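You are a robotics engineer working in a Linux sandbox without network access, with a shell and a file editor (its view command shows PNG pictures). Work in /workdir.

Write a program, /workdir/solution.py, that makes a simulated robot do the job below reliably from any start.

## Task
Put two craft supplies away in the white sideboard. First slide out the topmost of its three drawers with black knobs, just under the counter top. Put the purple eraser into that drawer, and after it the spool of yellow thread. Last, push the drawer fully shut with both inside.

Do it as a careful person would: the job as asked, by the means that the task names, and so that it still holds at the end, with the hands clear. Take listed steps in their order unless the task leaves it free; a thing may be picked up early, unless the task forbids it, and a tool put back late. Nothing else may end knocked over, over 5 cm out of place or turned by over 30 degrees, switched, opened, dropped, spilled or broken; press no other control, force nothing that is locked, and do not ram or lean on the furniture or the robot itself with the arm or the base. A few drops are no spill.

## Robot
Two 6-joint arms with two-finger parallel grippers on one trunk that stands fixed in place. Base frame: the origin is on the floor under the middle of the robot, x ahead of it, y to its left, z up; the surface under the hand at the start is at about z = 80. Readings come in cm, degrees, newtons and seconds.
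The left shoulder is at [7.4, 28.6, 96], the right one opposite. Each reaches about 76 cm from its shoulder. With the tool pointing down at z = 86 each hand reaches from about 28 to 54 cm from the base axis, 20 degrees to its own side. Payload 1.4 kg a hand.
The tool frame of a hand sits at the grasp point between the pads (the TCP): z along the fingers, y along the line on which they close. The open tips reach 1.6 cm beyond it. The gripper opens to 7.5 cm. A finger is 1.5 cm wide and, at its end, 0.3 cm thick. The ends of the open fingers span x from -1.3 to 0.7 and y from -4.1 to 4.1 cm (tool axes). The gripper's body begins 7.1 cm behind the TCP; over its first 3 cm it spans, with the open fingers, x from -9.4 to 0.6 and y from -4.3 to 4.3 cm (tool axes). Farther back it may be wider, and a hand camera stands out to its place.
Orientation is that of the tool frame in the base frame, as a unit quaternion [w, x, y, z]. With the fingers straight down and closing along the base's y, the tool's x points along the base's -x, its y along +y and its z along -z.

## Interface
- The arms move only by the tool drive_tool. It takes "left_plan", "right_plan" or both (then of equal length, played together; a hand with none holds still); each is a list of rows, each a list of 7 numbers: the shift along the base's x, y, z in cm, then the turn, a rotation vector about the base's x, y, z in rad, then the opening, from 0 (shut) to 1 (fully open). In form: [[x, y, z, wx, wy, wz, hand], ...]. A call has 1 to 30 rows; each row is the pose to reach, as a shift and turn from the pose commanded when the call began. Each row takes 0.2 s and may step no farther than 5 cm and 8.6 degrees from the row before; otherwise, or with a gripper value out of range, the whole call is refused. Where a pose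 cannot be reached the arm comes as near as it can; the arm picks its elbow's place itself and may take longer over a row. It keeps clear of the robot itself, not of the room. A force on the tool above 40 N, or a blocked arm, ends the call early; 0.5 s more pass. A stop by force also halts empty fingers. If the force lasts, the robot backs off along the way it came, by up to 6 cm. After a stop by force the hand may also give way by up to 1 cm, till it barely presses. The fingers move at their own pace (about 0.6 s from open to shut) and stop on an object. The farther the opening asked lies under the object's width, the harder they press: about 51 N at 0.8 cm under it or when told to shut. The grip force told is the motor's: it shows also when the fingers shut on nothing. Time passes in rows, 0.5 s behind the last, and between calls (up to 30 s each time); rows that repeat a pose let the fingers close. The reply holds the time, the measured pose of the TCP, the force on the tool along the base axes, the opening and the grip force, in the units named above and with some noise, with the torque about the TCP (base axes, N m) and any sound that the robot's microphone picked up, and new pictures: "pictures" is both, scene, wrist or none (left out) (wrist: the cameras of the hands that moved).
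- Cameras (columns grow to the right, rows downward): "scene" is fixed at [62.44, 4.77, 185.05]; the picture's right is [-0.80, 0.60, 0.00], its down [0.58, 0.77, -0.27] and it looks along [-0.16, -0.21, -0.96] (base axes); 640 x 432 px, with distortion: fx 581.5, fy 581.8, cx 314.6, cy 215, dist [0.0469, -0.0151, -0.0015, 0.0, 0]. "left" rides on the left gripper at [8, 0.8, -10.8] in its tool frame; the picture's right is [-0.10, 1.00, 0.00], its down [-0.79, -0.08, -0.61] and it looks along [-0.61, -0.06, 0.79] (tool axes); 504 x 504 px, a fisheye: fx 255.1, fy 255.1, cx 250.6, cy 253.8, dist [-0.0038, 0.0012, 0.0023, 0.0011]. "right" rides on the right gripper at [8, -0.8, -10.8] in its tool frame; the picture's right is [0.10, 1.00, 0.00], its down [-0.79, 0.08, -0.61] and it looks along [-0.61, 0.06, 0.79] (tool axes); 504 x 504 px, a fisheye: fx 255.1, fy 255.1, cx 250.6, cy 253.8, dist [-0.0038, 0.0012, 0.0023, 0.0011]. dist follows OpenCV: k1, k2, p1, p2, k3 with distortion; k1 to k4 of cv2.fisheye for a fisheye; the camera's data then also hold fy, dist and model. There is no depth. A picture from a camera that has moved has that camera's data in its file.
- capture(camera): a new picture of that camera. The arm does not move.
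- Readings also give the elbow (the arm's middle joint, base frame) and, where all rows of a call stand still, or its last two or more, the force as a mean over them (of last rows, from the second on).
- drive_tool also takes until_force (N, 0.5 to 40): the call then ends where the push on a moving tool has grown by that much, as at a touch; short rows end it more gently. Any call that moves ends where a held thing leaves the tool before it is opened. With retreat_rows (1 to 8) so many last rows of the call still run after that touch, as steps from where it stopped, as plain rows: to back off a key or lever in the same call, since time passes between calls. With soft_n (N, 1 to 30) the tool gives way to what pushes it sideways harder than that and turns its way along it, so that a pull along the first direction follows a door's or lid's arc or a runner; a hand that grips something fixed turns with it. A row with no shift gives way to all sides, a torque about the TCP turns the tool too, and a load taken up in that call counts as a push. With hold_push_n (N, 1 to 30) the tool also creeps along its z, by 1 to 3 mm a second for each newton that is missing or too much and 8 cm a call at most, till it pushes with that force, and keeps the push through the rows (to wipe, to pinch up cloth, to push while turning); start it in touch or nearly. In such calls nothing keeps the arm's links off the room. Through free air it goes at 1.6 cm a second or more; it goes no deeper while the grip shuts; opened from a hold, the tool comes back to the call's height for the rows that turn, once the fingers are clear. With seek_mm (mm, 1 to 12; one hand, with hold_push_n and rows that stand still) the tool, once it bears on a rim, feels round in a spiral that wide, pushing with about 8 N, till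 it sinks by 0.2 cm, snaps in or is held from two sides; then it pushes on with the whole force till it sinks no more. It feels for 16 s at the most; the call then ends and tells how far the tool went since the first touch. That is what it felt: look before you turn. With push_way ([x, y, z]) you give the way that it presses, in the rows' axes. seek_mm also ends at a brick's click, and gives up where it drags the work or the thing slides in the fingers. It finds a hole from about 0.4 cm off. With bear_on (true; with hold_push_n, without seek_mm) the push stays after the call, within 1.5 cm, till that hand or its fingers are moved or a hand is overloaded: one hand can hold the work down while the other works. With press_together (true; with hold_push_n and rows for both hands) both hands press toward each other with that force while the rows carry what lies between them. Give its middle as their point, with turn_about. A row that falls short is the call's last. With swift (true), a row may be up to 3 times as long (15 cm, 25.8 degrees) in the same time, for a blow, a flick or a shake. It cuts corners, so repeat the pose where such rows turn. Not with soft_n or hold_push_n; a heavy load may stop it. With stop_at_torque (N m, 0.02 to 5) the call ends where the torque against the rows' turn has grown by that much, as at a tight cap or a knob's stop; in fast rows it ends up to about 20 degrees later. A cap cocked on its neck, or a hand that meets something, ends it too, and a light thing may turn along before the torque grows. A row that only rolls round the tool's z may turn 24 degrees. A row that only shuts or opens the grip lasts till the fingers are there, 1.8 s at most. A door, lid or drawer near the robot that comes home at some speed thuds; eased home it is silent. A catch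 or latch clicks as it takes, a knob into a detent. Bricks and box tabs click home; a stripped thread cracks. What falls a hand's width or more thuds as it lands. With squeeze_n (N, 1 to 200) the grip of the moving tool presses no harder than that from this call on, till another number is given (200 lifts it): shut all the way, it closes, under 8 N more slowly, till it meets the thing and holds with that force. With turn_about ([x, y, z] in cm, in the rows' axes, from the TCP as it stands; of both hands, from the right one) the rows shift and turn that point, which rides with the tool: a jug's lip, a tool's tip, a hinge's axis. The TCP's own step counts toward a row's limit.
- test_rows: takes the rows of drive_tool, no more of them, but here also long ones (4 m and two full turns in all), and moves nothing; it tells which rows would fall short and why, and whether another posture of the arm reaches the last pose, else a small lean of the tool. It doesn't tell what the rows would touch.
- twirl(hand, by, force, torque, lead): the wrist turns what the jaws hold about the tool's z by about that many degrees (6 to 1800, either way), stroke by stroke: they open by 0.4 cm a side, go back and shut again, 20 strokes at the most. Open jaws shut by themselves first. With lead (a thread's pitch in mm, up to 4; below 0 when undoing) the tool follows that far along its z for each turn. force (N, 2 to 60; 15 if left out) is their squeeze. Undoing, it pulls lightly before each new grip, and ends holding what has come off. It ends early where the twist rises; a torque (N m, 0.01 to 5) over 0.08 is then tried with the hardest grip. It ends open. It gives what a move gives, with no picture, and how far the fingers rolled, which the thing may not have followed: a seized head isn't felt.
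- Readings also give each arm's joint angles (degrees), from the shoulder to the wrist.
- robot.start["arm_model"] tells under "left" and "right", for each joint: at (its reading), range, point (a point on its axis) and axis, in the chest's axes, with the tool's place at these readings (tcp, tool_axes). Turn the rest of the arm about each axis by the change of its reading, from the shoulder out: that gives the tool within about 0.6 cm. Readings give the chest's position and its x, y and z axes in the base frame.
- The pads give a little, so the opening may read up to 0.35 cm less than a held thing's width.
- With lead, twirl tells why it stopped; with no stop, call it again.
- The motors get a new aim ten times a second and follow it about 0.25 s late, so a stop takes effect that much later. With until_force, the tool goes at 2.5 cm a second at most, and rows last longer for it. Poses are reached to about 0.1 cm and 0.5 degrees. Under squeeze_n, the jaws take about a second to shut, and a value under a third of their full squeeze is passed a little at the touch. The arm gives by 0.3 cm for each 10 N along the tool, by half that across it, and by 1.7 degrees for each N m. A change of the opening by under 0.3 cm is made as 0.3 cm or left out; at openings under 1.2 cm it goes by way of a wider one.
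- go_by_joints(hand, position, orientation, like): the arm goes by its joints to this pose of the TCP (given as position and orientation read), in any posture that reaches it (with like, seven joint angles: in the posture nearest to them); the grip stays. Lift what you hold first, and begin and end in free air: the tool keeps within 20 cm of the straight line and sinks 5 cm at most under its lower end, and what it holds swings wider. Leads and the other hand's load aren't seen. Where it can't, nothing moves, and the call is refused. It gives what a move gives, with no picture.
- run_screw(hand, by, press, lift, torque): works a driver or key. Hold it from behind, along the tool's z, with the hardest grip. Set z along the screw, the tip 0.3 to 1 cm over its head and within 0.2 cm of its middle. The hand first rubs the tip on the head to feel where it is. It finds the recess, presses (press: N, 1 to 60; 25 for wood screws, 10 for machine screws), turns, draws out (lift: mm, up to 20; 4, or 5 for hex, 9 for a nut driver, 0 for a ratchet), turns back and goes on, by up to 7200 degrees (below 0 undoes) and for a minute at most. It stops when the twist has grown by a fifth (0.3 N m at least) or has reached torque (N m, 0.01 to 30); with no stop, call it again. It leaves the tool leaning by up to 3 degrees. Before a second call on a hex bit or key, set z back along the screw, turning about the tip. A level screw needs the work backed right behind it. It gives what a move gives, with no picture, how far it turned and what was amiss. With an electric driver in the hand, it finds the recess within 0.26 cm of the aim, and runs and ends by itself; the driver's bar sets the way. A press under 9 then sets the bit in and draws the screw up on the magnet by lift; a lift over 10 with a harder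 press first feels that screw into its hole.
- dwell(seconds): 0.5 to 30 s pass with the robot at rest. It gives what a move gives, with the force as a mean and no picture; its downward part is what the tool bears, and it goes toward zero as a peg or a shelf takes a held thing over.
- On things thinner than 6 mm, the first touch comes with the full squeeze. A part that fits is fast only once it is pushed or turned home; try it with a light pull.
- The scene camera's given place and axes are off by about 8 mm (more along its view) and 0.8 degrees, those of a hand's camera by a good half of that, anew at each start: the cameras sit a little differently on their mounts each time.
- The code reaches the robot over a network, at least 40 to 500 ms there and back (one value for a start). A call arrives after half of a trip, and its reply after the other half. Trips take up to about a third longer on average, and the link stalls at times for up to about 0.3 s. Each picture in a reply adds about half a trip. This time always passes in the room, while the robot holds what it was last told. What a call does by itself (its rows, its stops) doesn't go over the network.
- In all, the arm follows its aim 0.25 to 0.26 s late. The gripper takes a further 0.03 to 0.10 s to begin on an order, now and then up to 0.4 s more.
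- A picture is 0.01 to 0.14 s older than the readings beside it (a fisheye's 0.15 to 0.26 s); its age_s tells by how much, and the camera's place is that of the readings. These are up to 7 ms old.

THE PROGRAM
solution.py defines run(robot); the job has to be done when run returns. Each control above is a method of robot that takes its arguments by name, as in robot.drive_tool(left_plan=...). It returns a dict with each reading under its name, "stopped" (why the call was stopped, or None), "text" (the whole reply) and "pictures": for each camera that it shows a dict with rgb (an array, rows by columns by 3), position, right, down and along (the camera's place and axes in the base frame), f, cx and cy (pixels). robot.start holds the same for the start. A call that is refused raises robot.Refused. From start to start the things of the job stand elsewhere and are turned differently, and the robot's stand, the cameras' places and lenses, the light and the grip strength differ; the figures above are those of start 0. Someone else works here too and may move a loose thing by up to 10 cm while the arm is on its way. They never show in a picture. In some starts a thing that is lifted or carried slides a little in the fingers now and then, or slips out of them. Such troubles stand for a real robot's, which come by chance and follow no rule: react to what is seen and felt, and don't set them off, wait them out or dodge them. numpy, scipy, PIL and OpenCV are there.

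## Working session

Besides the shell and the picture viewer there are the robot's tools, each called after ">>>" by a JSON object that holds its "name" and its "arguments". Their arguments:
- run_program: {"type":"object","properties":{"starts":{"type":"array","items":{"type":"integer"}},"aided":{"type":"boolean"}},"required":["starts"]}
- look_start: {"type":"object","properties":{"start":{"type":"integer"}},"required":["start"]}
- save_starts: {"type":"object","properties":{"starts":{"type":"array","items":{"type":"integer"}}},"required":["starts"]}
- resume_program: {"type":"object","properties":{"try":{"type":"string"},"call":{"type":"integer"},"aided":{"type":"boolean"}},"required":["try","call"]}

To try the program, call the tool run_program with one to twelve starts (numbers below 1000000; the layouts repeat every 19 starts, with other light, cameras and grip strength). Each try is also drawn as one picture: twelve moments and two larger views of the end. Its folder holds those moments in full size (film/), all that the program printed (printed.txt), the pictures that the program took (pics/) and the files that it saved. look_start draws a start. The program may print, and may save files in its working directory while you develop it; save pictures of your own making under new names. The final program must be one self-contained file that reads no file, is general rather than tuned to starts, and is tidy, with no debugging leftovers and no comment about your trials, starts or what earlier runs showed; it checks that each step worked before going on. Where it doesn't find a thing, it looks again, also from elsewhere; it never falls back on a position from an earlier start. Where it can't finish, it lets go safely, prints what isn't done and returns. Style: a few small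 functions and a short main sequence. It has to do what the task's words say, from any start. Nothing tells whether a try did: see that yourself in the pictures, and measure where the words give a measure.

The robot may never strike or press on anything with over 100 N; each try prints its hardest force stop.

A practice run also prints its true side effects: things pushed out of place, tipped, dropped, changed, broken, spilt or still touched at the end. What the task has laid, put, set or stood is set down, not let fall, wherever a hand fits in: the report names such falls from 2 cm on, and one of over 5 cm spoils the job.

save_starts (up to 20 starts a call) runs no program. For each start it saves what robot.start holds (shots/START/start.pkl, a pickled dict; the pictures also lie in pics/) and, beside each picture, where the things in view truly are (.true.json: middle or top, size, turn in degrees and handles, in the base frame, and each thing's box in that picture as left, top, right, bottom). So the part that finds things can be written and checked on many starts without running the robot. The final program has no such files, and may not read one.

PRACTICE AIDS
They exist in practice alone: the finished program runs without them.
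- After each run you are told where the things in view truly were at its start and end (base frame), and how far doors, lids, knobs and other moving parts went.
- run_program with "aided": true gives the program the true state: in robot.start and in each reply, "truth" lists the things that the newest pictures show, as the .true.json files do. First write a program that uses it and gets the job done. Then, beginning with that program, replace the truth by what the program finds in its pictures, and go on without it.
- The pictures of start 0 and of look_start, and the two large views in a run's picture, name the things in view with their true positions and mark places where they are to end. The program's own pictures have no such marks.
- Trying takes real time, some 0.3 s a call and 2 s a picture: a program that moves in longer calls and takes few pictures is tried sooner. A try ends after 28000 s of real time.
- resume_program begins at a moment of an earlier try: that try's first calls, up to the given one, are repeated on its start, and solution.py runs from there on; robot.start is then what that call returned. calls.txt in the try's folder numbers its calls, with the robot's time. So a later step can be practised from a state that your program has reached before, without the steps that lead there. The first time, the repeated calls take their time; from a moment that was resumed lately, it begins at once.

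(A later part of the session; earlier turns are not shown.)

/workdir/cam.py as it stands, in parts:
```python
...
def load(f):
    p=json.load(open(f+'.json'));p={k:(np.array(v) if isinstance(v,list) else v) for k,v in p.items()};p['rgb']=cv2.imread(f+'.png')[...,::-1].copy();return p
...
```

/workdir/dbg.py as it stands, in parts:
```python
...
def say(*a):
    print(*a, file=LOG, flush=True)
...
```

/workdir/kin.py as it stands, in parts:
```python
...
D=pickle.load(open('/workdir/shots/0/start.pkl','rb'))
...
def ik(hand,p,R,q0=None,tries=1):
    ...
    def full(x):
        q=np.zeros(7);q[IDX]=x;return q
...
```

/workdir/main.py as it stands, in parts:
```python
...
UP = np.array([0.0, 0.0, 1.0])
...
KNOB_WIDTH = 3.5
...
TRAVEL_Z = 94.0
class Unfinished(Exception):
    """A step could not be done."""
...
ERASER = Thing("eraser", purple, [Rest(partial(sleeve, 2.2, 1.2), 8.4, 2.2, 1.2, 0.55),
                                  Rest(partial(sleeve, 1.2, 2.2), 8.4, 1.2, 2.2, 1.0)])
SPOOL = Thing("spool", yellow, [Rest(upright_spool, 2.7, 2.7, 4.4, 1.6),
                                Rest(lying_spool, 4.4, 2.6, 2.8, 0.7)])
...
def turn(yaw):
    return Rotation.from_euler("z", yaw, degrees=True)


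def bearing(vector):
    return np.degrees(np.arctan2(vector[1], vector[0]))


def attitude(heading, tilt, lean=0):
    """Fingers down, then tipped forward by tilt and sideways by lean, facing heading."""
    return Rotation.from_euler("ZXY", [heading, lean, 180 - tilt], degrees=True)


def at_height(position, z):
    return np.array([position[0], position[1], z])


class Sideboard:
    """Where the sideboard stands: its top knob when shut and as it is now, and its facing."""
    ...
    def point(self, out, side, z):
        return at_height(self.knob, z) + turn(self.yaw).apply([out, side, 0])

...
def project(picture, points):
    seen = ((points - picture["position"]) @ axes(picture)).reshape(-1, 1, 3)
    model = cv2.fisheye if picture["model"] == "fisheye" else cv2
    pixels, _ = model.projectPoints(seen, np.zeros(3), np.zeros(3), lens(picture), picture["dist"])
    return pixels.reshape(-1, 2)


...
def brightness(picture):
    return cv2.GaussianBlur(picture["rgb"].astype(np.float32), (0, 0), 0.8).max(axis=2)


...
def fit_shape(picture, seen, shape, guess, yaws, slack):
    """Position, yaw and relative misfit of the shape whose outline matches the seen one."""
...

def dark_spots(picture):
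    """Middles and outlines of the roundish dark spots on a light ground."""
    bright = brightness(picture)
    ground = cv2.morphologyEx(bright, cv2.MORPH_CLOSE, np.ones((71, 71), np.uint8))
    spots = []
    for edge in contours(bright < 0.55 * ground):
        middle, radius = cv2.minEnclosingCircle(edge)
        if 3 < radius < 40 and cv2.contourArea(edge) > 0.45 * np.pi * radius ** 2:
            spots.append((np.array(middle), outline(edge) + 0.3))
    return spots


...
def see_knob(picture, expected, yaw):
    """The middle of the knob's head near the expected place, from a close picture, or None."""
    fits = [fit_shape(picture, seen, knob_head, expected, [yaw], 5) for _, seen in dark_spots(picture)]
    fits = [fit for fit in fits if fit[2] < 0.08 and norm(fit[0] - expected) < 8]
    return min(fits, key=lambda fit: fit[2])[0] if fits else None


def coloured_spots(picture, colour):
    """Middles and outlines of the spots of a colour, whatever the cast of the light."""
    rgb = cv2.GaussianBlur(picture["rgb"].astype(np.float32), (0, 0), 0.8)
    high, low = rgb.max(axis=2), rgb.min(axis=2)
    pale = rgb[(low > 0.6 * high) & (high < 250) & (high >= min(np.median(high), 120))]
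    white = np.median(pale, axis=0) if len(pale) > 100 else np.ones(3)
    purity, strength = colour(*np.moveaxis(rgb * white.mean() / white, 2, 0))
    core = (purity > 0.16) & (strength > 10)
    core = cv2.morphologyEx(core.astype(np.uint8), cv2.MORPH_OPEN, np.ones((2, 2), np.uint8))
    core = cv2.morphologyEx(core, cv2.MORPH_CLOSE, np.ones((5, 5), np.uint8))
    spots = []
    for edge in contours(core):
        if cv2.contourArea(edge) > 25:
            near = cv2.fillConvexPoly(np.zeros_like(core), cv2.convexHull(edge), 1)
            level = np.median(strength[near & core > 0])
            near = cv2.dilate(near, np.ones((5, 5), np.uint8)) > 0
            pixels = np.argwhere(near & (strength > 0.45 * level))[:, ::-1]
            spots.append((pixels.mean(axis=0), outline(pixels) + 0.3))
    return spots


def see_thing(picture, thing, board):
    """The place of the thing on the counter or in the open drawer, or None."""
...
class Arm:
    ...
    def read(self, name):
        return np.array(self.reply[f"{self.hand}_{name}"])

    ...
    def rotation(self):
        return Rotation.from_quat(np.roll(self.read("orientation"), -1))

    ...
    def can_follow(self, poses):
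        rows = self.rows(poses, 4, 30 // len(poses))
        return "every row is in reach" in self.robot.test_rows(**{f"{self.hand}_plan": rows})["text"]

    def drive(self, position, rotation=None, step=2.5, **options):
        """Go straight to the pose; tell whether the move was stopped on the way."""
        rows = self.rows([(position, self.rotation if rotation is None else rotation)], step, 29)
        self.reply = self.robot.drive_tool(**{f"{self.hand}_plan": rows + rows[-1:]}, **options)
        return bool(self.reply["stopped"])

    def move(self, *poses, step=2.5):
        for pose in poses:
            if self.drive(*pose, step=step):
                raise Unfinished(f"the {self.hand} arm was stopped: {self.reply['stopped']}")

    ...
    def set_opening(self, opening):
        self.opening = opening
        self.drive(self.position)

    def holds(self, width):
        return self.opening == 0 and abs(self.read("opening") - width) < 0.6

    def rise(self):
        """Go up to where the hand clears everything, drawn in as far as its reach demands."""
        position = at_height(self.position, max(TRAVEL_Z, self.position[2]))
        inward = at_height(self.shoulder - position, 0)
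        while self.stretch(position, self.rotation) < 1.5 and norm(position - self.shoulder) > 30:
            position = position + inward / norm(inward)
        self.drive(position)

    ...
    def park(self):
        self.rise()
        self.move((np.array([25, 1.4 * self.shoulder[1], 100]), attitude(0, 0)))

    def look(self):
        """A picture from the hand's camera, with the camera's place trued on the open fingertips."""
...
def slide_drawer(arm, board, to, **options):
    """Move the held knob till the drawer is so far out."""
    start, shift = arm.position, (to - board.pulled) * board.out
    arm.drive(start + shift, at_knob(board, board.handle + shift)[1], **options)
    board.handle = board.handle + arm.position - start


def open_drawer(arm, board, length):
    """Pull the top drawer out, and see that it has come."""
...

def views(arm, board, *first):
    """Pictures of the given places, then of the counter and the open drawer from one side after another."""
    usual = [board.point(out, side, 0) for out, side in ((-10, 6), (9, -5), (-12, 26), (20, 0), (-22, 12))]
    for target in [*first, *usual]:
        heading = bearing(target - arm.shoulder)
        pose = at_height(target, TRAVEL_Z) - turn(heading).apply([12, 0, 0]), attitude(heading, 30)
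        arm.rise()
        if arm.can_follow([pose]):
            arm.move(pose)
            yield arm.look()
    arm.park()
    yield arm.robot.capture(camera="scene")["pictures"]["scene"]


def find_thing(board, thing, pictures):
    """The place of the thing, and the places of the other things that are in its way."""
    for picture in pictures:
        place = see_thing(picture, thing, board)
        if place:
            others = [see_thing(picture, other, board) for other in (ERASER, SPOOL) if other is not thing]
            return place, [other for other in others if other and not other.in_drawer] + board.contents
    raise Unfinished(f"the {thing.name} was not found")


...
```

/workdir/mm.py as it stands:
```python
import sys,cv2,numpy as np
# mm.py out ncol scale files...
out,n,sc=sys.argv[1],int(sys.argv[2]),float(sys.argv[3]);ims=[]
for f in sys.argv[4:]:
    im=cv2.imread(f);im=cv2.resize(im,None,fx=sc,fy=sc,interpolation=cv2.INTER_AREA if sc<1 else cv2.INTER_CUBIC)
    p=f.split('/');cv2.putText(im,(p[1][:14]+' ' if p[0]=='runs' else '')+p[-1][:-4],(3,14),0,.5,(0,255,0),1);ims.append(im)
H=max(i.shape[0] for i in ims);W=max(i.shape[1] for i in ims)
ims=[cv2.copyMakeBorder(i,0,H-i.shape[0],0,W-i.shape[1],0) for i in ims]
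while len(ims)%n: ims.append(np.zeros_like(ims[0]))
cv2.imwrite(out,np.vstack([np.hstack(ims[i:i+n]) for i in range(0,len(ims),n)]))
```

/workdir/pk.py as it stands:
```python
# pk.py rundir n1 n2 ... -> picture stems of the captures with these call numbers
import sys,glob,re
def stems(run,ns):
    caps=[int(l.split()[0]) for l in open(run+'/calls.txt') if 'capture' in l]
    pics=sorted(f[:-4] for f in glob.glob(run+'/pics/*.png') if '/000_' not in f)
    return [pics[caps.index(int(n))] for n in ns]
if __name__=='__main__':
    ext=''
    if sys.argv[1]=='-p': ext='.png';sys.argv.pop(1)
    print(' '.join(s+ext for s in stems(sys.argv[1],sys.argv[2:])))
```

>>> {"name": "run_program", "arguments": {"starts": [0,11,13,15], "aided": true}}

```text
start 0: the program ran to its end; ended at 253 s after 203 calls; force stops 0; side effects: none; picture: runs/022_start0/film.png
truly, at the start (base frame, cm): top sideboard drawer middle [70.4, -20.9, 62.7], slid to 0.0 (shut 0.0, open 40.8); eraser middle [50.7, -24.5, 80.6], turned -42.0 degrees; thread spool middle [65.6, -14.5, 82.2], turned -65.0 degrees; heart pattern middle [28.6, -54.1, 80.0], its own corners [[31.1, -36.1, 80.0], [10.8, -57.8, 80.0], [26.2, -72.1, 80.0], [46.5, -50.4, 80.0]], 100% lying open; teaspoon middle [46.7, -35.3, 80.7], turned -45.0 degrees; thread spool middle [44.5, -78.6, 89.2], turned -135.0 degrees; lint roller middle [53.4, -51.3, 82.6], turned -45.0 degrees; button middle [51.8, -71.5, 87.2], turned -135.0 degrees; pot lid middle [51.4, -72.2, 83.0], turned -135.0 degrees; small buttons drawer middle [52.5, -75.0, 88.5], slid to 0.0 (shut 0.0, open 9.0); small thread drawer middle [45.3, -82.2, 88.5], slid to 0.0 (shut 0.0, open 9.0); thread spool middle [43.9, -83.6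, 89.2], turned -85.0 degrees; button middle [52.2, -77.5, 87.2], turned -15.0 degrees; trimmings box middle [49.2, -78.8, 86.4], turned -135.0 degrees; small stones drawer middle [52.5, -75.0, 82.2], slid to 0.0 (shut 0.0, open 9.0); small spares drawer middle [45.3, -82.2, 82.2], slid to 0.0 (shut 0.0, open 9.0)
truly, at the end (base frame, cm): top sideboard drawer middle [70.4, -20.9, 62.7], slid to 0.0 (shut 0.0, open 40.8); press dial middle [70.8, -1.5, 85.0], turned to 0.0 degrees (shut 0.0, open 270.0); heart pattern middle [28.6, -54.1, 80.0], its own corners [[31.1, -36.1, 80.0], [10.8, -57.8, 80.0], [26.2, -72.1, 80.0], [46.5, -50.4, 80.0]], 100% lying open; red patch middle [58.4, -23.2, 80.0], its own corners [[60.8, -8.3, 80.0], [43.7, -26.5, 80.0], [56.1, -38.1, 80.0], [73.2, -19.9, 80.0]], 100% lying open; press power key middle [75.9, 2.6, 83.2], slid to -0.0 (shut 0.0, open 0.2); teaspoon middle [46.7, -35.3, 80.7], turned -45.0 degrees; lint roller middle [53.4, -51.3, 82.6], turned -45.0 degrees; button middle [51.8, -71.5, 87.2], turned -135.0 degrees; button middle [49.0, -74.3, 87.2], turned -95.0 degrees; bead bowl middle [63.6, -45.2, 82.6], turned -135.0 degrees; thread spool middle [44.5, -78.6, 89.2], turned -135.0 degrees; pot lid middle [51.4, -72.2, 83.0], turned -135.0 degrees; small buttons drawer middle [52.5, -75.0, 88.5], slid to 0.0 (shut 0.0, open 9.0); heat press middle [96.0, 0.9, 86.7], turned -135.0 degrees
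truly, parts that move: top sideboard drawer slides from 0 (shut) to 408 (open) mm: 0 at the start, 0 to 252 on the way, 0 at the end; small buttons drawer slides from 0 (shut) to 90 (open) mm: 0 at the start, 0 to 0 on the way, 0 at the end; small thread drawer slides from 0 (shut) to 90 (open) mm: 0 at the start, 0 to 0 on the way, 0 at the end; small stones drawer slides from 0 (shut) to 90 (open) mm: 0 at the start, 0 to 0 on the way, 0 at the end; small spares drawer slides from 0 (shut) to 90 (open) mm: 0 at the start, 0 to 0 on the way, 0 at the end; press dial turns from 0 (shut) to 270 (open) degrees: 0 at the start, 0 to 0 on the way, 0 at the end; press power key slides from 0 (shut) to 2 (open) mm: -0 at the start, -0 to -0 on the way, -0 at the end; middle sideboard drawer slides from 0 (shut) to 408 (open) mm: 0 at the start, 0 to 0 on the way, 0 at the end
stow: the eraser slipped
stow: the spool slipped
stow: the spool slipped

start 11: the program ran to its end; ended at 213 s after 171 calls; force stops 0; side effects: none; picture: runs/022_start11/film.png
truly, at the start (base frame, cm): top sideboard drawer middle [70.4, -20.9, 62.7], slid to 0.0 (shut 0.0, open 40.8); eraser middle [55.9, -29.2, 80.6], turned -11.0 degrees; thread spool middle [60.0, -18.5, 82.2], turned -158.0 degrees; teaspoon middle [46.7, -35.3, 80.7], turned -45.0 degrees; red patch middle [58.3, -23.0, 80.0], its own corners [[62.2, -8.4, 80.0], [43.3, -24.8, 80.0], [54.5, -37.6, 80.0], [73.4, -21.2, 80.0]], 100% lying open; heart pattern middle [28.6, -54.1, 80.0], its own corners [[31.1, -36.1, 80.0], [10.8, -57.8, 80.0], [26.2, -72.1, 80.0], [46.5, -50.4, 80.0]], 100% lying open; lint roller middle [53.4, -51.3, 82.6], turned -45.0 degrees; bead bowl middle [63.6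, -45.2, 82.6], turned -135.0 degrees
truly, at the end (base frame, cm): top sideboard drawer middle [70.4, -20.9, 62.7], slid to -0.0 (shut 0.0, open 40.8); press dial middle [70.8, -1.5, 85.0], turned to 0.0 degrees (shut 0.0, open 270.0); heart pattern middle [28.6, -54.1, 80.0], its own corners [[31.1, -36.1, 80.0], [10.8, -57.8, 80.0], [26.2, -72.1, 80.0], [46.5, -50.4, 80.0]], 100% lying open; press power key middle [75.9, 2.6, 83.2], slid to -0.0 (shut 0.0, open 0.2); red patch middle [58.0, -23.0, 80.0], its own corners [[61.5, -8.3, 80.0], [43.0, -25.2, 80.0], [54.5, -37.7, 80.0], [72.9, -20.9, 80.0]], 100% lying open; teaspoon middle [46.7, -35.3, 80.7], turned -45.0 degrees; lint roller middle [53.4, -51.3, 82.6], turned -45.0 degrees; button middle [49.0, -74.3, 87.2], turned -95.0 degrees; bead bowl middle [63.6, -45.2, 82.6], turned -135.0 degrees; thread spool middle [44.5, -78.6, 89.2], turned -135.0 degrees; pot lid middle [51.4, -72.2, 83.0], turned -135.0 degrees; heat press middle [96.0, 0.9, 86.7], turned -135.0 degrees; small buttons drawer middle [52.5, -75.0, 88.5], slid to 0.0 (shut 0.0, open 9.0)
truly, parts that move: top sideboard drawer slides from 0 (shut) to 408 (open) mm: 0 at the start, 0 to 252.4 on the way, -0 at the end; small buttons drawer slides from 0 (shut) to 90 (open) mm: 0 at the start, 0 to 0 on the way, 0 at the end; press dial turns from 0 (shut) to 270 (open) degrees: 0 at the start, 0 to 0 on the way, 0 at the end; press power key slides from 0 (shut) to 2 (open) mm: -0 at the start, -0 to -0 on the way, -0 at the end; middle sideboard drawer slides from 0 (shut) to 408 (open) mm: 0 at the start, 0 to 0 on the way, 0 at the end; left sideboard door turns from 0 (shut) to 108 (open) degrees: 0 at the start, 0 to 0 on the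 way, 0 at the end
stow: the spool slipped

start 13: the program ran to its end; ended at 350 s after 283 calls; force stops 0; side effects: none; picture: runs/022_start13/film.png
truly, at the start (base frame, cm): top sideboard drawer middle [66.9, -31.5, 62.7], slid to 0.0 (shut 0.0, open 40.8); eraser middle [44.5, -32.2, 80.6], turned 143.0 degrees; thread spool middle [61.2, -36.5, 82.2], turned -44.0 degrees; teaspoon middle [43.1, -46.0, 80.7], turned -45.0 degrees; red patch middle [54.8, -33.6, 80.0], its own corners [[58.7, -19.0, 80.0], [39.8, -35.4, 80.0], [51.0, -48.2, 80.0], [69.8, -31.8, 80.0]], 100% lying open; heart pattern middle [25.1, -64.7, 80.0], its own corners [[27.6, -46.7, 80.0], [7.3, -68.4, 80.0], [22.7, -82.7, 80.0], [42.9, -61.0, 80.0]], 100% lying open; bead bowl middle [60.1, -55.8, 82.6], turned -135.0 degrees; lint roller middle [49.9, -61.9, 82.6], turned -45.0 degrees; press dial middle [67.3, -12.1, 85.0], turned to 0.0 degrees (shut 0.0, open 270.0)
truly, at the end (base frame, cm): top sideboard drawer middle [66.9, -31.5, 62.7], slid to -0.0 (shut 0.0, open 40.8); press dial middle [67.3, -12.1, 85.0], turned to 0.0 degrees (shut 0.0, open 270.0); red patch middle [54.0, -33.5, 80.0], its own corners [[56.7, -18.7, 80.0], [39.1, -36.5, 80.0], [51.2, -48.4, 80.0], [68.8, -30.6, 80.0]], 100% lying open; press power key middle [72.3, -8.0, 83.2], slid to -0.0 (shut 0.0, open 0.2); teaspoon middle [43.1, -46.0, 80.7], turned -45.0 degrees; heart pattern middle [25.1, -64.7, 80.0], its own corners [[27.6, -46.7, 80.0], [7.3, -68.4, 80.0], [22.7, -82.7, 80.0], [42.9, -61.0, 80.0]], 100% lying open; lint roller middle [49.9, -61.9, 82.6], turned -45.0 degrees; bead bowl middle [60.1, -55.8, 82.6], turned -135.0 degrees; heat press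 middle [92.5, -9.7, 86.7], turned -135.0 degrees
truly, parts that move: top sideboard drawer slides from 0 (shut) to 408 (open) mm: 0 at the start, 0 to 258.1 on the way, -0 at the end; press dial turns from 0 (shut) to 270 (open) degrees: 0 at the start, 0 to 0 on the way, 0 at the end; press power key slides from 0 (shut) to 2 (open) mm: -0 at the start, -0 to -0 on the way, -0 at the end; middle sideboard drawer slides from 0 (shut) to 408 (open) mm: 0 at the start, 0 to 0 on the way, 0 at the end
open_drawer: the drawer did not come out
stow: the spool slipped
stow: the fingers did not get hold of it
stow: the fingers did not get hold of it
stow: the fingers did not get hold of it

start 15: the program ran to its end; ended at 265 s after 176 calls; force stops 0; side effects: none; picture: runs/022_start15/film.png
truly, at the start (base frame, cm): top sideboard drawer middle [70.4, -20.9, 62.7], slid to 0.0 (shut 0.0, open 40.8); eraser middle [56.4, -14.3, 80.6], turned 67.0 degrees; thread spool middle [60.5, -22.2, 82.2], turned 118.0 degrees; teaspoon middle [46.7, -35.4, 80.7], turned -45.0 degrees; red patch middle [58.3, -23.0, 80.0], its own corners [[62.2, -8.4, 80.0], [43.3, -24.8, 80.0], [54.5, -37.6, 80.0], [73.3, -21.2, 80.0]], 100% lying open; heart pattern middle [28.6, -54.1, 80.0], its own corners [[31.1, -36.1, 80.0], [10.8, -57.8, 80.0], [26.2, -72.1, 80.0], [46.4, -50.4, 80.0]], 100% lying open; bead bowl middle [63.6, -45.3, 82.6], turned -135.0 degrees; lint roller middle [53.4, -51.3, 82.6], turned -45.0 degrees
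truly, at the end (base frame, cm): top sideboard drawer middle [70.4, -20.9, 62.7], slid to -0.0 (shut 0.0, open 40.8); press dial middle [70.8, -1.5, 85.0], turned to 0.0 degrees (shut 0.0, open 270.0); heart pattern middle [28.6, -54.1, 80.0], its own corners [[31.1, -36.1, 80.0], [10.8, -57.8, 80.0], [26.2, -72.1, 80.0], [46.4, -50.4, 80.0]], 100% lying open; red patch middle [58.3, -23.0, 80.0], its own corners [[62.1, -8.4, 80.0], [43.3, -24.9, 80.0], [54.5, -37.6, 80.0], [73.3, -21.2, 80.0]], 100% lying open; press power key middle [75.9, 2.6, 83.2], slid to -0.0 (shut 0.0, open 0.2); teaspoon middle [46.7, -35.4, 80.7], turned -45.0 degrees; lint roller middle [53.4, -51.3, 82.6], turned -45.0 degrees; button middle [51.8, -71.5, 87.2], turned -135.0 degrees; button middle [49.0, -74.3, 87.2], turned -95.0 degrees; bead bowl middle [63.6, -45.3, 82.6], turned -135.0 degrees; thread spool middle [44.5, -78.6, 89.2], turned -135.0 degrees; pot lid middle [51.4, -72.2, 83.0], turned -135.0 degrees; heat press middle [96.0, 0.9, 86.7], turned -135.0 degrees; small buttons drawer middle [52.5, -75.0, 88.5], slid to 0.0 (shut 0.0, open 9.0)
truly, parts that move: top sideboard drawer slides from 0 (shut) to 408 (open) mm: 0 at the start, 0 to 248.6 on the way, -0 at the end; small buttons drawer slides from 0 (shut) to 90 (open) mm: 0 at the start, 0 to 0 on the way, 0 at the end; press dial turns from 0 (shut) to 270 (open) degrees: 0 at the start, 0 to 0 on the way, 0 at the end; press power key slides from 0 (shut) to 2 (open) mm: -0 at the start, -0 to -0 on the way, -0 at the end; middle sideboard drawer slides from 0 (shut) to 408 (open) mm: 0 at the start, 0 to 0 on the way, 0 at the end
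stow: the spool slipped
```

```bash
cd /workdir; grep -nE "left the tool|INJECTED|op[0-9.]+/[345][0-9] *$|capture right er.*th|close_in =|lower " runs/022_start0/log.txt | awk '!/capture/ || (prev ~ /op[0-9.]+\/[345]/) {print} {prev=$0}' | cut -d: -f2- | cut -c1-190 | head -50
```

```text
 18 l t28.0 n2 d[0. 0. 0.] -> [56.01, -7.51, 67.36] F[-3.6, 2.1, 3.3] op3.4/51  
 30 capture right er[50.7, -24.5, 80.6]y-42.0 th[65.6, -14.5, 82.2]y-65.0
<< close_in = [[ 49.26 -23.76  82.18],R(h-41 t20 l0)]
   lower 82.78468122469397 from [ 49.26 -23.73  83.85] z: 83.65 83.43 83.07 82.76 to [ 49.13 -23.73  82.76] = False op 4.11
   lower 82.18468122469397 from [ 49.1  -23.77  82.68] z: 82.51 82.19 to [ 49.27 -23.75  82.19] = False op 3.11
 51 r t73.6 n2 d[0. 0. 0.] -> [49.26, -23.77, 82.17] F[-2.2, -0.3, 2.1] op2.11/51  
 52 capture right er[50.6, -24.8, 80.6]y-42.0 th[65.6, -14.5, 82.2]y-65.0
 53 r t75.4 n5 d[0.  0.  8.5] -> [48.73, -23.85, 89.09] F[0.8, 0.3, -2.2] op2.11/51  
 54 r t78.2 n13 d[4.16 8.04 1.58] -> [51.83, -18.52, 91.47] F[-0.4, 0.2, 0.0] op0.0/39  stopped in row 9 (right hand): the held thing left the tool; the commanded pose is now the measured on
 55 r t79.6 n4 d[-1.99 -0.73  5.61] -> [49.78, -19.19, 96.41] F[-0.4, 1.7, -1.8] op0.0/40  
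 60 capture right er[52.1, -19.3, 80.6]y1.0 th[65.6, -14.5, 82.2]y-65.0
<< close_in = [[ 50.55 -19.67  81.96],R(h1 t20 l0)]
   lower 82.55751484908384 from [ 50.5  -19.71  83.49] z: 83.37 83.09 82.86 82.53 to [ 50.62 -19.65  82.53] = False op 4.11
   lower 81.95751484908385 from [ 50.69 -19.68  82.47] z: 82.22 81.99 to [ 50.69 -19.67  81.99] = False op 3.11
 81 r t104.2 n2 d[0. 0. 0.] -> [50.65, -19.7, 81.95] F[0.5, 0.2, 1.9] op2.11/51  
 82 capture right er[52.1, -19.4, 80.6]y2.0 th[65.6, -14.5, 82.2]y-65.0
 83 r t106.1 n5 d[0.  0.  8.5] -> [50.17, -19.84, 88.91] F[-1.2, 0.2, -2.2] op2.11/51  
 84 r t108.2 n7 d[2.72 4.03 1.54] -> [53.2, -15.89, 91.54] F[-6.6, -2.3, -3.4] op2.11/51  
 85 r t110.4 n8 d[-3.7  14.48 -4.54] -> [49.36, -1.3, 86.99] F[-6.4, -4.6, -0.7] op2.11/51  
 86 r t113.3 n11 d[  0.14  -0.11 -24.15] -> [49.41, -1.28, 62.89] F[-6.2, -5.1, 4.9] op2.11/51  
   lower 53.89 from [49.41 -1.28 62.89] z: 62.56 62.29 62.03 61.64 61.50 61.14 60.80 60.52 60.26 60.03 59.72 59.61 59.60 59.60 to [49.98 -0.96 59.6 ] = True op 2.11
<< close_in = [[ 66.05 -14.33  82.39],R(h14 t45 l0)]
   lower 82.99391910871329 from [ 66.33 -14.29  84.3 ] z: 84.02 83.75 83.74 83.31 83.24 83.01 to [ 66.56 -14.26  83.01] = False op 4.59
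   lower 82.39391910871329 from [ 66.47 -14.28  82.85] z: 82.73 82.33 to [ 66.45 -14.3   82.33] = False op 3.59
131 r t161.2 n2 d[0. 0. 0.] -> [66.46, -14.32, 82.31] F[-2.6, -0.5, 1.6] op2.52/51  
132 r t162.4 n3 d[0.  0.  4.5] -> [65.85, -14.5, 83.91] F[0.6, 1.1, -3.1] op2.52/51  
135 r t167.3 n2 d[0. 0. 0.] -> [65.92, -14.62, 86.78] F[0.8, 0.2, 0.2] op0.0/39  
INJECTED DROP
137 r t168.8 n3 d[0.54 0.3  0.03] -> [65.7, -14.58, 84.28] F[-4.6, -0.9, -2.7] op0.0/39  
138 r t170.2 n4 d[-3.92 -1.07  4.42] -> [62.66, -15.36, 89.72] F[5.6, 0.6, -1.2] op0.0/39  
143 capture right er[50.9, 0.1, 58.1]y44.0 th[59.9, -16.2, 81.4]y-65.0
<< close_in = [[ 61.68 -15.22  81.15],R(h26 t39 l0)]
   lower 81.7490174469711 from [ 62.06 -15.22  83.12] z: 82.72 82.57 82.45 82.10 81.98 81.77 to [ 62.2  -15.12  81.77] = False op 4.51
   lower 81.1490174469711 from [ 62.19 -15.12  81.72] z: 81.42 81.32 81.27 81.25 81.23 to [ 62.57 -15.02  81.23] = True op 3.51
169 r t200.5 n2 d[0. 0. 0.] -> [62.59, -15.04, 81.21] F[-2.3, -1.5, 2.7] op2.66/51  
170 capture right er[50.9, 0.1, 58.1]y44.0 th[60.3, -16.2, 81.4]y-67.0
171 r t202.0 n3 d[0.  0.  4.5] -> [61.46, -15.31, 82.66] F[-1.1, -0.2, -2.0] op2.66/51  
172 r t204.0 n4 d[-5.82  2.23  3.05] -> [56.2, -13.08, 86.61] F[-1.7, -0.6, -0.5] op0.0/39  stopped in row 4 (right hand): the held thing left the tool; the commanded pose is now the measure
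173 r t205.5 n4 d[-3.35 -1.89  4.61] -> [53.27, -14.81, 91.11] F[4.1, 2.0, 0.1] op0.0/39  
178 capture right er[50.9, 0.1, 58.1]y44.0 th[46.7, -17.1, 59.0]y67.0
196 l t235.6 n2 d[0. 0. 0.] -> [38.03, 10.29, 66.58] F[-5.9, 4.5, 4.0] op3.4/50  
```

```bash
cd /workdir && sed -n '1,/>> stow/p' runs/022_start13/log.txt | grep -v "test\|capture\|^mount" | cut -c1-210 | sed -n '4,44p'
```

```text
   see_sideboard = B([ 54.01 -19.34  66.  ] h[ 54.01 -19.34  66.  ] y134.8 p0.00) 0.1s
  7 l t7.6 n5 d[-5.31 -7.75  0.05] -> [29.6, 8.79, 96.04] F[2.5, -1.7, 2.1] op7.49/0  
   see_sideboard = B([ 53.57 -19.8   66.  ] h[ 53.57 -19.8   66.  ] y134.6 p0.00) 0.2s
  9 l t9.0 n2 d[0. 0. 0.] -> [29.6, 8.79, 96.04] F[3.1, -1.7, 1.7] op7.49/0  
 10 l t12.7 n15 d[-4.6  33.21  3.96] -> [25.16, 41.78, 99.89] F[-2.7, -3.3, -2.2] op7.49/0  
   plan_pull = [left,27] 0.4s
>> open_drawer left B([ 53.79 -19.57  66.  ] h[ 53.79 -19.57  66.  ] y134.7 p0.00) 27
>> grip_knob left B([ 53.79 -19.57  66.  ] h[ 53.79 -19.57  66.  ] y134.7 p0.00)
 12 l t18.5 n25 d[ 21.81 -54.45  -7.89] -> [47.13, -12.43, 92.59] F[4.7, -4.0, 1.1] op7.49/0  
 13 l t21.3 n11 d[ -0.16  -0.24 -19.59] -> [47.07, -12.99, 73.28] F[-0.2, 0.0, 2.4] op7.49/0  
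   see_knob = [ 52.82 -19.67  68.24] 0.2s
 15 l t23.8 n7 d[ 3.5  -4.41 -4.04] -> [50.45, -17.07, 69.12] F[-4.0, 5.3, 5.6] op7.49/0  
   see_knob = [ 52.42 -19.64  67.97] 0.1s
 17 l t26.1 n7 d[ 1.48 -2.07 -1.15] -> [52.03, -19.3, 68.08] F[-4.9, 5.7, 3.9] op7.49/0  
 18 l t27.6 n2 d[0. 0. 0.] -> [52.07, -19.27, 68.09] F[-2.8, 3.3, 2.9] op3.4/59  
<< grip_knob = None
>> slide_drawer left B([ 52.42 -19.64  67.97] h[ 52.42 -19.64  67.97] y134.7 p0.00) 27
 19 l t34.0 n29 d[-18.99  19.19   0.  ] -> [33.91, -0.9, 67.5] F[3.4, -2.9, -0.2] op3.4/59 {'soft_n': 6} 
<< slide_drawer = None
 20 l t36.7 n2 d[0. 0. 0.] -> [33.93, -0.9, 67.51] F[0.5, 0.4, -1.2] op7.46/0   left hand out of reach, approached as far as the arm can: row 1 (row 1: the arm can't take that pose from this posture; short by 0
 21 l t38.0 n3 d[-1.92  1.91  0.87] -> [30.85, 1.9, 67.76] F[1.0, -1.3, -3.3] op7.46/0  
   see_knob = None 0.1s
 23 l t39.7 n4 d[ 1.16 -0.89  6.62] -> [31.94, 0.96, 74.38] F[0.2, -0.5, -2.8] op7.46/0  
 24 l t42.2 n9 d[ 0.07  0.05 17.62] -> [32.09, 1.05, 91.72] F[0.3, -0.8, -1.6] op7.46/0  
 25 l t43.6 n4 d[-2.4   2.41  4.95] -> [29.71, 3.37, 96.83] F[0.1, 0.8, -2.2] op7.46/0  
 26 l t44.7 n2 d[0. 0. 0.] -> [29.71, 3.36, 96.83] F[0.4, 0.7, -2.1] op7.46/0  
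>> open_drawer left B([ 52.42 -19.64  67.97] h[34.26 -1.27 67.38] y134.7 p25.83) 27
>> grip_knob left B([ 52.42 -19.64  67.97] h[34.26 -1.27 67.38] y134.7 p25.83)
 27 l t46.1 n4 d[ 2.3  -2.35 -4.83] -> [31.97, 1.0, 92.88] F[-0.1, 0.7, 3.0] op7.46/0  
 28 l t49.0 n11 d[  0.04   0.01 -18.5 ] -> [32.18, 0.52, 74.23] F[-0.1, -0.6, 2.1] op7.46/0  
   see_knob = [33.63  0.06 68.18] 0.1s
 30 l t51.2 n6 d[-0.8   1.81 -5.05] -> [31.34, 2.62, 69.05] F[-0.5, 0.5, 2.4] op7.46/0  
   see_knob = [34.89 -1.44 67.13] 0.1s
 32 l t54.5 n12 d[ 3.06 -3.56 -1.92] -> [34.08, -0.33, 66.99] F[-3.0, 3.8, 5.8] op7.46/0  
 33 l t55.8 n3 d[ 0.32 -0.61  0.14] -> [34.35, -0.69, 67.01] F[-4.1, 4.0, 4.0] op7.46/0  
 34 l t57.2 n2 d[0. 0. 0.] -> [34.09, -0.91, 66.9] F[-2.6, 4.3, 5.2] op3.4/59  
<< grip_knob = None
 35 l t58.5 n2 d[0. 0. 0.] -> [34.0, -0.92, 66.85] F[-1.8, 2.8, 3.7] op7.49/0  
 36 l t59.7 n3 d[-1.36  1.76  1.28] -> [32.88, 0.46, 67.73] F[1.4, -1.6, -3.1] op7.49/0  
   see_knob = [35.42 -1.94 67.25] 0.1s
 38 l t61.5 n4 d[-0.24  0.38  6.4 ] -> [33.0, 0.65, 74.44] F[1.8, -1.5, -3.3] op7.49/0  
```

```bash
cd /workdir && sed -n '/INJECTED/,$p' runs/022_start13/log.txt | grep -E "capture right|see_thing spool|close_in =|lower |op[0-9.]+/[3456][0-9] *$" | sed 's/er\[.*\]y[-0-9.]* th/th/; s/ 0\.[0-9]s$//' | cut -c1-170 | awk '/close_in =/{print p2; print p1} !/capture|see_thing/{print} {p2=p1;p1=$0}' | head -40; grep -n "^ 20 l" runs/022_start13/log.txt | cut -c100-420; grep -E "^ ?2[0-2] " runs/022_start13/calls.txt | cut -c1-100; python mm.py tmp/a.png 2 0.9 $(python pk.py -p runs/022_start13 22 37)
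```

```text
125 r t160.0 n3 d[ 0.12 -0.12  0.56] -> [60.06, -36.83, 86.49] F[-5.6, 0.1, -3.0] op0.0/44  
126 r t161.4 n4 d[-2.67  0.29  5.36] -> [58.1, -36.57, 92.64] F[10.1, -1.7, 2.2] op0.0/44  
142 capture right th[57.3, -35.4, 81.4]y-104.0
   see_thing spool = P([ 57.64 -35.6   79.27] y-8 w2.6)
<< close_in = [[ 57.34 -35.56  81.71],R(h-8 t27 l0)]
   lower 82.31013202784106 from [ 57.87 -35.85  83.69] z: 83.31 83.08 82.85 82.52 82.23 to [ 57.76 -35.88  82.23] = False op 4.49
   lower 81.71013202784107 from [ 57.8  -35.87  82.23] z: 82.04 81.72 to [ 57.84 -35.89  81.72] = False op 3.5
153 r t188.2 n2 d[0. 0. 0.] -> [57.84, -35.89, 81.69] F[-1.5, 0.0, 2.1] op1.58/60  
171 capture right th[57.7, -35.2, 81.4]y-98.0
   see_thing spool = P([ 57.51 -35.41  79.59] y-3 w2.6)
<< close_in = [[ 57.21 -35.4   82.03],R(h-3 t27 l0)]
   lower 82.63004331145159 from [ 57.5  -35.44  83.75] z: 83.53 82.96 82.77 82.43 to [ 57.62 -35.49  82.43] = False op 4.49
   lower 82.03004331145159 from [ 57.62 -35.48  82.44] z: 82.14 81.95 to [ 57.66 -35.47  81.95] = False op 3.5
181 r t219.1 n2 d[0. 0. 0.] -> [57.61, -35.47, 81.77] F[1.1, -0.4, 1.2] op1.52/58  
199 capture right th[57.7, -35.2, 81.4]y-97.0
   see_thing spool = P([ 57.72 -35.37  79.47] y-1 w2.6)
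<< close_in = [[ 57.42 -35.36  81.91],R(h-1 t27 l0)]
   lower 82.51265086261179 from [ 57.75 -35.51  83.78] z: 83.62 83.51 83.20 82.94 82.64 82.33 to [ 57.77 -35.51  82.33] = False op 4.49
   lower 81.9126508626118 from [ 57.77 -35.51  82.33] z: 82.07 81.80 to [ 57.84 -35.51  81.8 ] = False op 3.46
211 r t249.7 n2 d[0. 0. 0.] -> [57.89, -35.5, 81.81] F[-2.0, 0.7, 1.1] op1.52/59  
229 capture right th[57.7, -35.2, 81.4]y-95.0
   see_thing spool = P([ 58.2  -35.26  79.28] y1 w2.6)
<< close_in = [[ 57.9  -35.27  81.72],R(h1 t27 l0)]
   lower 82.32036829887528 from [ 58.07 -35.31  83.55] z: 83.45 83.38 83.21 82.93 82.53 82.44 82.04 to [ 58.34 -35.31  82.04] = False op 4.46
   lower 81.72036829887529 from [ 58.36 -35.33  82.02] z: 81.83 81.77 to [ 58.45 -35.32  81.77] = False op 3.46
242 r t280.9 n2 d[0. 0. 0.] -> [58.46, -35.31, 81.69] F[-5.2, 1.0, 1.4] op2.67/59  
244 r t282.4 n3 d[0.  0.  4.5] -> [57.64, -35.22, 84.1] F[1.0, 0.7, -1.6] op2.67/59  
245 r t284.4 n7 d[-8.28  8.49  2.09] -> [50.05, -27.17, 87.05] F[4.9, -0.1, -0.4] op2.67/59  
246 r t286.8 n9 d[ 1.43 19.63 -0.05] -> [51.24, -7.3, 87.71] F[-4.9, -2.9, -0.8] op2.67/59  
247 r t289.7 n11 d[  0.24  -0.24 -24.87] -> [51.38, -7.45, 63.04] F[-2.8, -1.8, 3.3] op2.67/59  
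   lower 54.04 from [51.38 -7.45 63.04] z: 62.66 62.36 62.02 61.72 61.42 61.17 60.81 60.46 60.20 59.91 59.63 59.28 59.25 59.20 59.19 to [51.9  -7.23 59.19] = True op 2.67
276 l t334.1 n2 d[0. 0. 0.] -> [34.7, -1.5, 67.0] F[-5.1, 3.7, 6.3] op3.43/59  
 reach, approached as far as the arm can: row 1 (row 1: the arm can't take that pose from this posture; short by 0.0 cm and 3.0 degrees)
20 36.7 s drive_tool
21 38.0 s drive_tool
22 38.1 s capture
```

View /workdir/tmp/a.png

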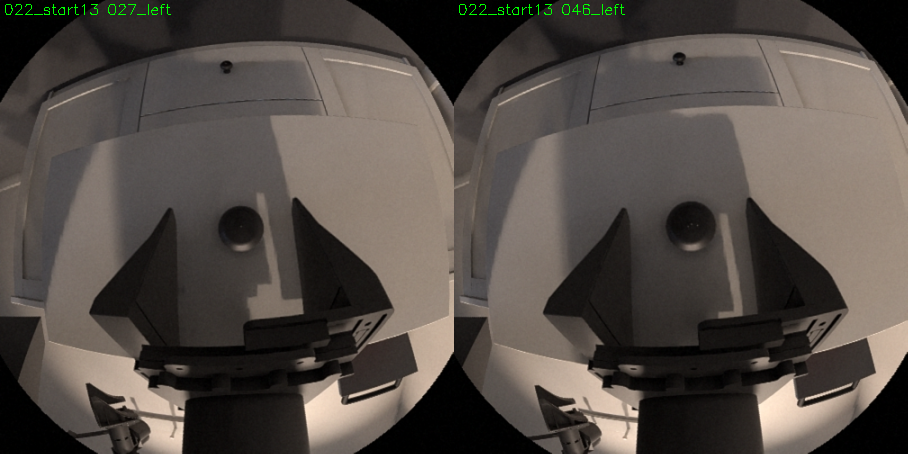

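```bash
cd /workdir && python - <<'E'
import cam,numpy as np,cv2
from main import *
p=cam.load('runs/022_start13/pics/027_left')
print([(m.round(),round(o.mean(),1)) for m,o in dark_spots(p)])
for m,o in dark_spots(p): print(fit_shape(p,o,knob_head,np.array([34.26,-1.27,67.38]),[134.7],5))
b=brightness(p);g=cv2.morphologyEx(b,cv2.MORPH_CLOSE,np.ones((71,71),np.uint8))
cv2.imwrite('tmp/a.png',np.uint8(b<0.55*g)*255)
E
```

```text
[(array([272., 264.]), np.float64(30.1)), (array([251.,  74.]), np.float64(6.9))]
(array([32.51,  1.64, 68.5 ]), np.float64(134.16797760943396), np.float64(0.1374785609740765))
(array([ 45.4 , -11.61,  35.9 ]), np.float64(134.77157014210582), np.float64(0.35508403699105706))
```

View /workdir/tmp/a.png

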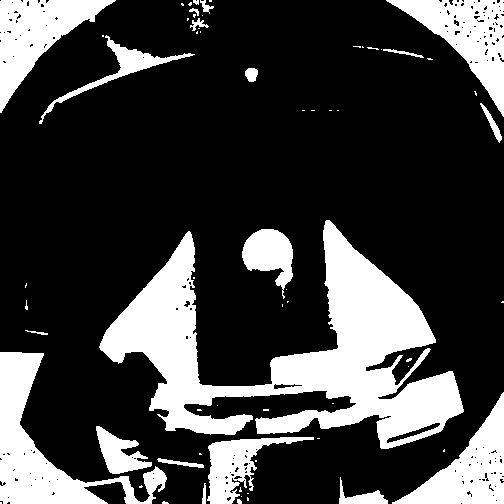

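```bash
cd /workdir && python - <<'E'
s=open('main.py').read()
s=s.replace('''def dark_spots(picture):
    """Middles and outlines of the roundish dark spots on a light ground."""''','''def dark_spots(picture, level=0.55):
    """Middles and outlines of the roundish spots that are darker than this part of their ground."""''').replace("bright < 0.55 * ground","bright < level * ground")
open('main.py','w').write(s)
E
cat > t14.py <<'E'
import glob,re,numpy as np,cam,pk,pickle
from main import *
np.set_printoptions(precision=2,suppress=True,linewidth=200)
LV=(0.55,0.48,0.41,0.34)
R=[]
for d in sorted(glob.glob('runs/01[6-9]*')+glob.glob('runs/02*')):
    L=open(d+'/log.txt').read()
    for n,v in re.findall(r'(\d+) capture \w+.*\n +see_knob = \[(.*?)\]',L):
        p=cam.load(pk.stems(d,[n])[0]);e=np.array([float(x) for x in v.split()]);r=[]
        for lv in LV:
            c=project(p,e[None])[0]
            f=[fit_shape(p,o,knob_head,e,[135],5) for m,o in dark_spots(p,lv) if norm(m-c)<25]
            r.append(np.r_[(f[0][0]-e)@np.array([-.707,.707,0]),f[0][0][2]-e[2],f[0][2]*100] if f else np.full(3,np.nan))
        R.append((d[5:],n,np.array(r)))
pickle.dump(R,open('tmp/t14.pkl','wb'))
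A=np.array([r[2] for r in R]);print(len(A))
for i,lv in enumerate(LV): print(lv,'missing',np.isnan(A[:,i,2]).sum(),'misfit pct',np.nanpercentile(A[:,i,2],[50,90,99,100]),'d out',np.nanpercentile(A[:,i,0]-A[:,0,0],[1,10,50,90,99]))
for r in sorted(R,key=lambda r:-r[2][0,2])[:6]: print(r[0],r[1],r[2][:,2],r[2][:,0])
p=cam.load('runs/022_start13/pics/027_left')
for lv in LV: print(lv,[(f[0],round(f[2],3)) for f in [fit_shape(p,o,knob_head,np.array([34.26,-1.27,67.38]),[134.7],5) for m,o in dark_spots(p,lv)] if f[2]<.2])
E
python t14.py
```

```text
212
0.55 missing 0 misfit pct [2.55 3.96 5.99 6.92] d out [0. 0. 0. 0. 0.]
0.48 missing 0 misfit pct [3.25 5.06 6.32 6.53] d out [-1.38 -0.86 -0.45 -0.31 -0.22]
0.41 missing 0 misfit pct [4.49 6.03 7.52 9.3 ] d out [-2.63 -1.86 -1.13 -0.76 -0.59]
0.34 missing 0 misfit pct [5.41 6.66 8.17 8.53] d out [-4.7  -3.73 -2.71 -1.58 -1.16]
022_start11 22 [6.92 5.35 6.27 4.15] [ 0.74 -0.59 -1.57 -2.88]
021_start3 22 [6.23 4.99 6.33 6.34] [-0.29 -1.41 -2.14 -2.98]
022_start11 161 [6.01 5.15 5.73 4.22] [ 0.69 -0.7  -1.95 -3.33]
022_start0 22 [5.86 6.19 6.04 5.48] [ 0.24 -0.82 -1.63 -2.67]
019_start20 118 [5.53 5.94 9.3  5.65] [ 0.27 -0.08 -0.91 -3.69]
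022_start13 271 [5.18 3.98 3.08 8.29] [ 0.47 -0.52 -1.2  -2.87]
0.55 [(array([32.51,  1.64, 68.5 ]), np.float64(0.137))]
0.48 [(array([34.88, -0.9 , 67.63]), np.float64(0.062))]
0.41 [(array([35.42, -1.44, 67.48]), np.float64(0.066))]
0.34 [(array([36.  , -2.01, 67.35]), np.float64(0.069))]
```

```bash
cd /workdir && python - <<'E'
import kin,numpy as np
from main import *
for K in ([56.4,-6.9],[49.4,-14],[53,-17.5],[49.4,-28.1],[60,-3.4]):
    B=Sideboard(np.r_[K,66.],135);o=[]
    for out,side,sw,t in ((20,4,0,35),(20,8,20,35),(18,10,30,30),(22,0,0,30)):
        p=B.point(out,side,94);r=attitude(-45+sw,t)
        q,e=kin.ik('right',p,r.as_matrix(),[20,10,0,80,80,90,20])
        o.append(f'{e:.1f} {q[[0,1,3,4,5,6]].round()}')
    print(K,*o)
print(np.array(kin.D['arm_model']['right']['range']).tolist())
E
```

```text
[56.4, -6.9] 1.6 [ 53.  50.  44.  88. 125.  98.] 0.0 [ 53.  32.  73.  67. 124.  76.] 0.0 [ 49.  24.  85.  57. 117.  60.] 3.8 [ 52.  56.  34.  88. 120.  96.]
[49.4, -14] 0.0 [ 55.  28.  80.  79. 124. 102.] 0.0 [ 56.  11. 103.  60. 125.  79.] 0.0 [ 50.   3. 111.  52. 117.  62.] 0.0 [ 55.  38.  64.  84. 120. 101.]
[53, -17.5] 0.0 [ 47.  25.  84.  72. 125.  93.] 0.0 [ 47.   8. 106.  53. 123.  68.] 0.0 [ 40.   2. 113.  47. 114.  51.] 0.0 [ 48.  35.  68.  79. 120.  93.]
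[49.4, -28.1] 0.0 [ 38.   2. 113.  60. 125.  82.] 0.0 [ 35. -15. 129.  47. 120.  55.] 0.0 [ 24. -20. 131.  44. 108.  35.] 0.0 [ 40.  11. 102.  64. 120.  84.]
[60, -3.4] 4.2 [ 51.  58.  31.  88. 125.  95.] 0.0 [ 53.  47.  49.  75. 124.  75.] 0.0 [ 48.  37.  66.  63. 117.  60.] 6.8 [ 52.  63.  22.  88. 120.  94.]
[[-148.0, 173.0], [-88.0, 118.0], [0.0, 0.0], [2.0, 175.0], [-88.0, 88.0], [2.0, 178.0], [-118.0, 118.0]]
```

```bash
cd /workdir && python - <<'E'
s=open('main.py').read()
old=s[s.index('def views('):s.index('def find_thing(')]
new='''def views(arm, board, *first):
    """Pictures of the given places, then of the counter and the open drawer from other sides."""
    def facing(target):
        heading = bearing(target - arm.shoulder)
        return at_height(target, TRAVEL_Z) - turn(heading).apply([12, 0, 0]), attitude(heading, 30)

    usual = [board.point(out, side, 0) for out, side in ((-10, 6), (9, -5), (-12, 26), (-22, 12))]
    under_counter = board.point(19, 9, TRAVEL_Z), attitude(board.yaw + 205, 33)
    for pose in [*map(facing, [*first, *usual]), under_counter]:
        arm.rise()
        if arm.can_follow([pose]):
            arm.move(pose)
            yield arm.look()
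    arm.park()
    yield arm.robot.capture(camera="scene")["pictures"]["scene"]


'''
s=s.replace(old,new)
old=s[s.index('    fits = [fit_shape(picture, seen, knob_head'):s.index('def coloured_spots(')]
new='''    for level in (0.55, 0.47, 0.4):
        fits = [fit_shape(picture, seen, knob_head, expected, [yaw], 5)
                for _, seen in dark_spots(picture, level)]
        for position, _, misfit in sorted(fits, key=lambda fit: fit[2]):
            if misfit < 0.075 and norm(position - expected) < 8:
                return position
    return None


'''
s=s.replace(old,new)
s=s.replace('''        return self.opening == 0 and abs(self.read("opening") - width) < 0.6''','''        """Whether the fingers are shut on a thing this wide; they may sink into a soft one."""
        return self.opening == 0 and width / 2 < self.read("opening") < width + 0.6''')
s=s.replace('''    board.handle = board.handle + arm.position - start
''','''    board.handle = board.handle + arm.position - start
    if not arm.holds(KNOB_WIDTH):
        raise Unfinished("the knob slipped")
''')
open('main.py','w').write(s)
E
cat > inj.py <<'E'

# ======== fault injection: the eraser is let go while it is held on edge / the spool over the drawer; then all views
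_carry2 = carry
DROPPED = set()
def carry(arm, poses, width):
    if width not in DROPPED and width == 2.2:
        DROPPED.add(width)
        arm.drive(*poses[0])
        e = arm.rotation.as_euler("ZXY", degrees=True)
        arm.drive(arm.position - 2 * UP, attitude(e[0], 20, 50 if e[0] > 10 else -50))
        arm.set_opening(6.0)
        arm.set_opening(0)
        arm.drive(*poses[0])
        say("INJECTED DROP")
    if width not in DROPPED and width == 2.7:
        DROPPED.add(width)
        for p in poses[:3]: arm.drive(*p)
        arm.set_opening(6.0)
        arm.set_opening(0)
        say("INJECTED DROP")
        return False
    return _carry2(arm, poses, width)
_stow = stow
def stow(arm, board, thing):
    _stow(arm, board, thing)
    if thing is SPOOL:
        for p in views(arm, board):
            see_thing(p, SPOOL, board), see_thing(p, ERASER, board)
E
cat main.py dbg.py inj.py > solution.py
```

```text
(no output)
```

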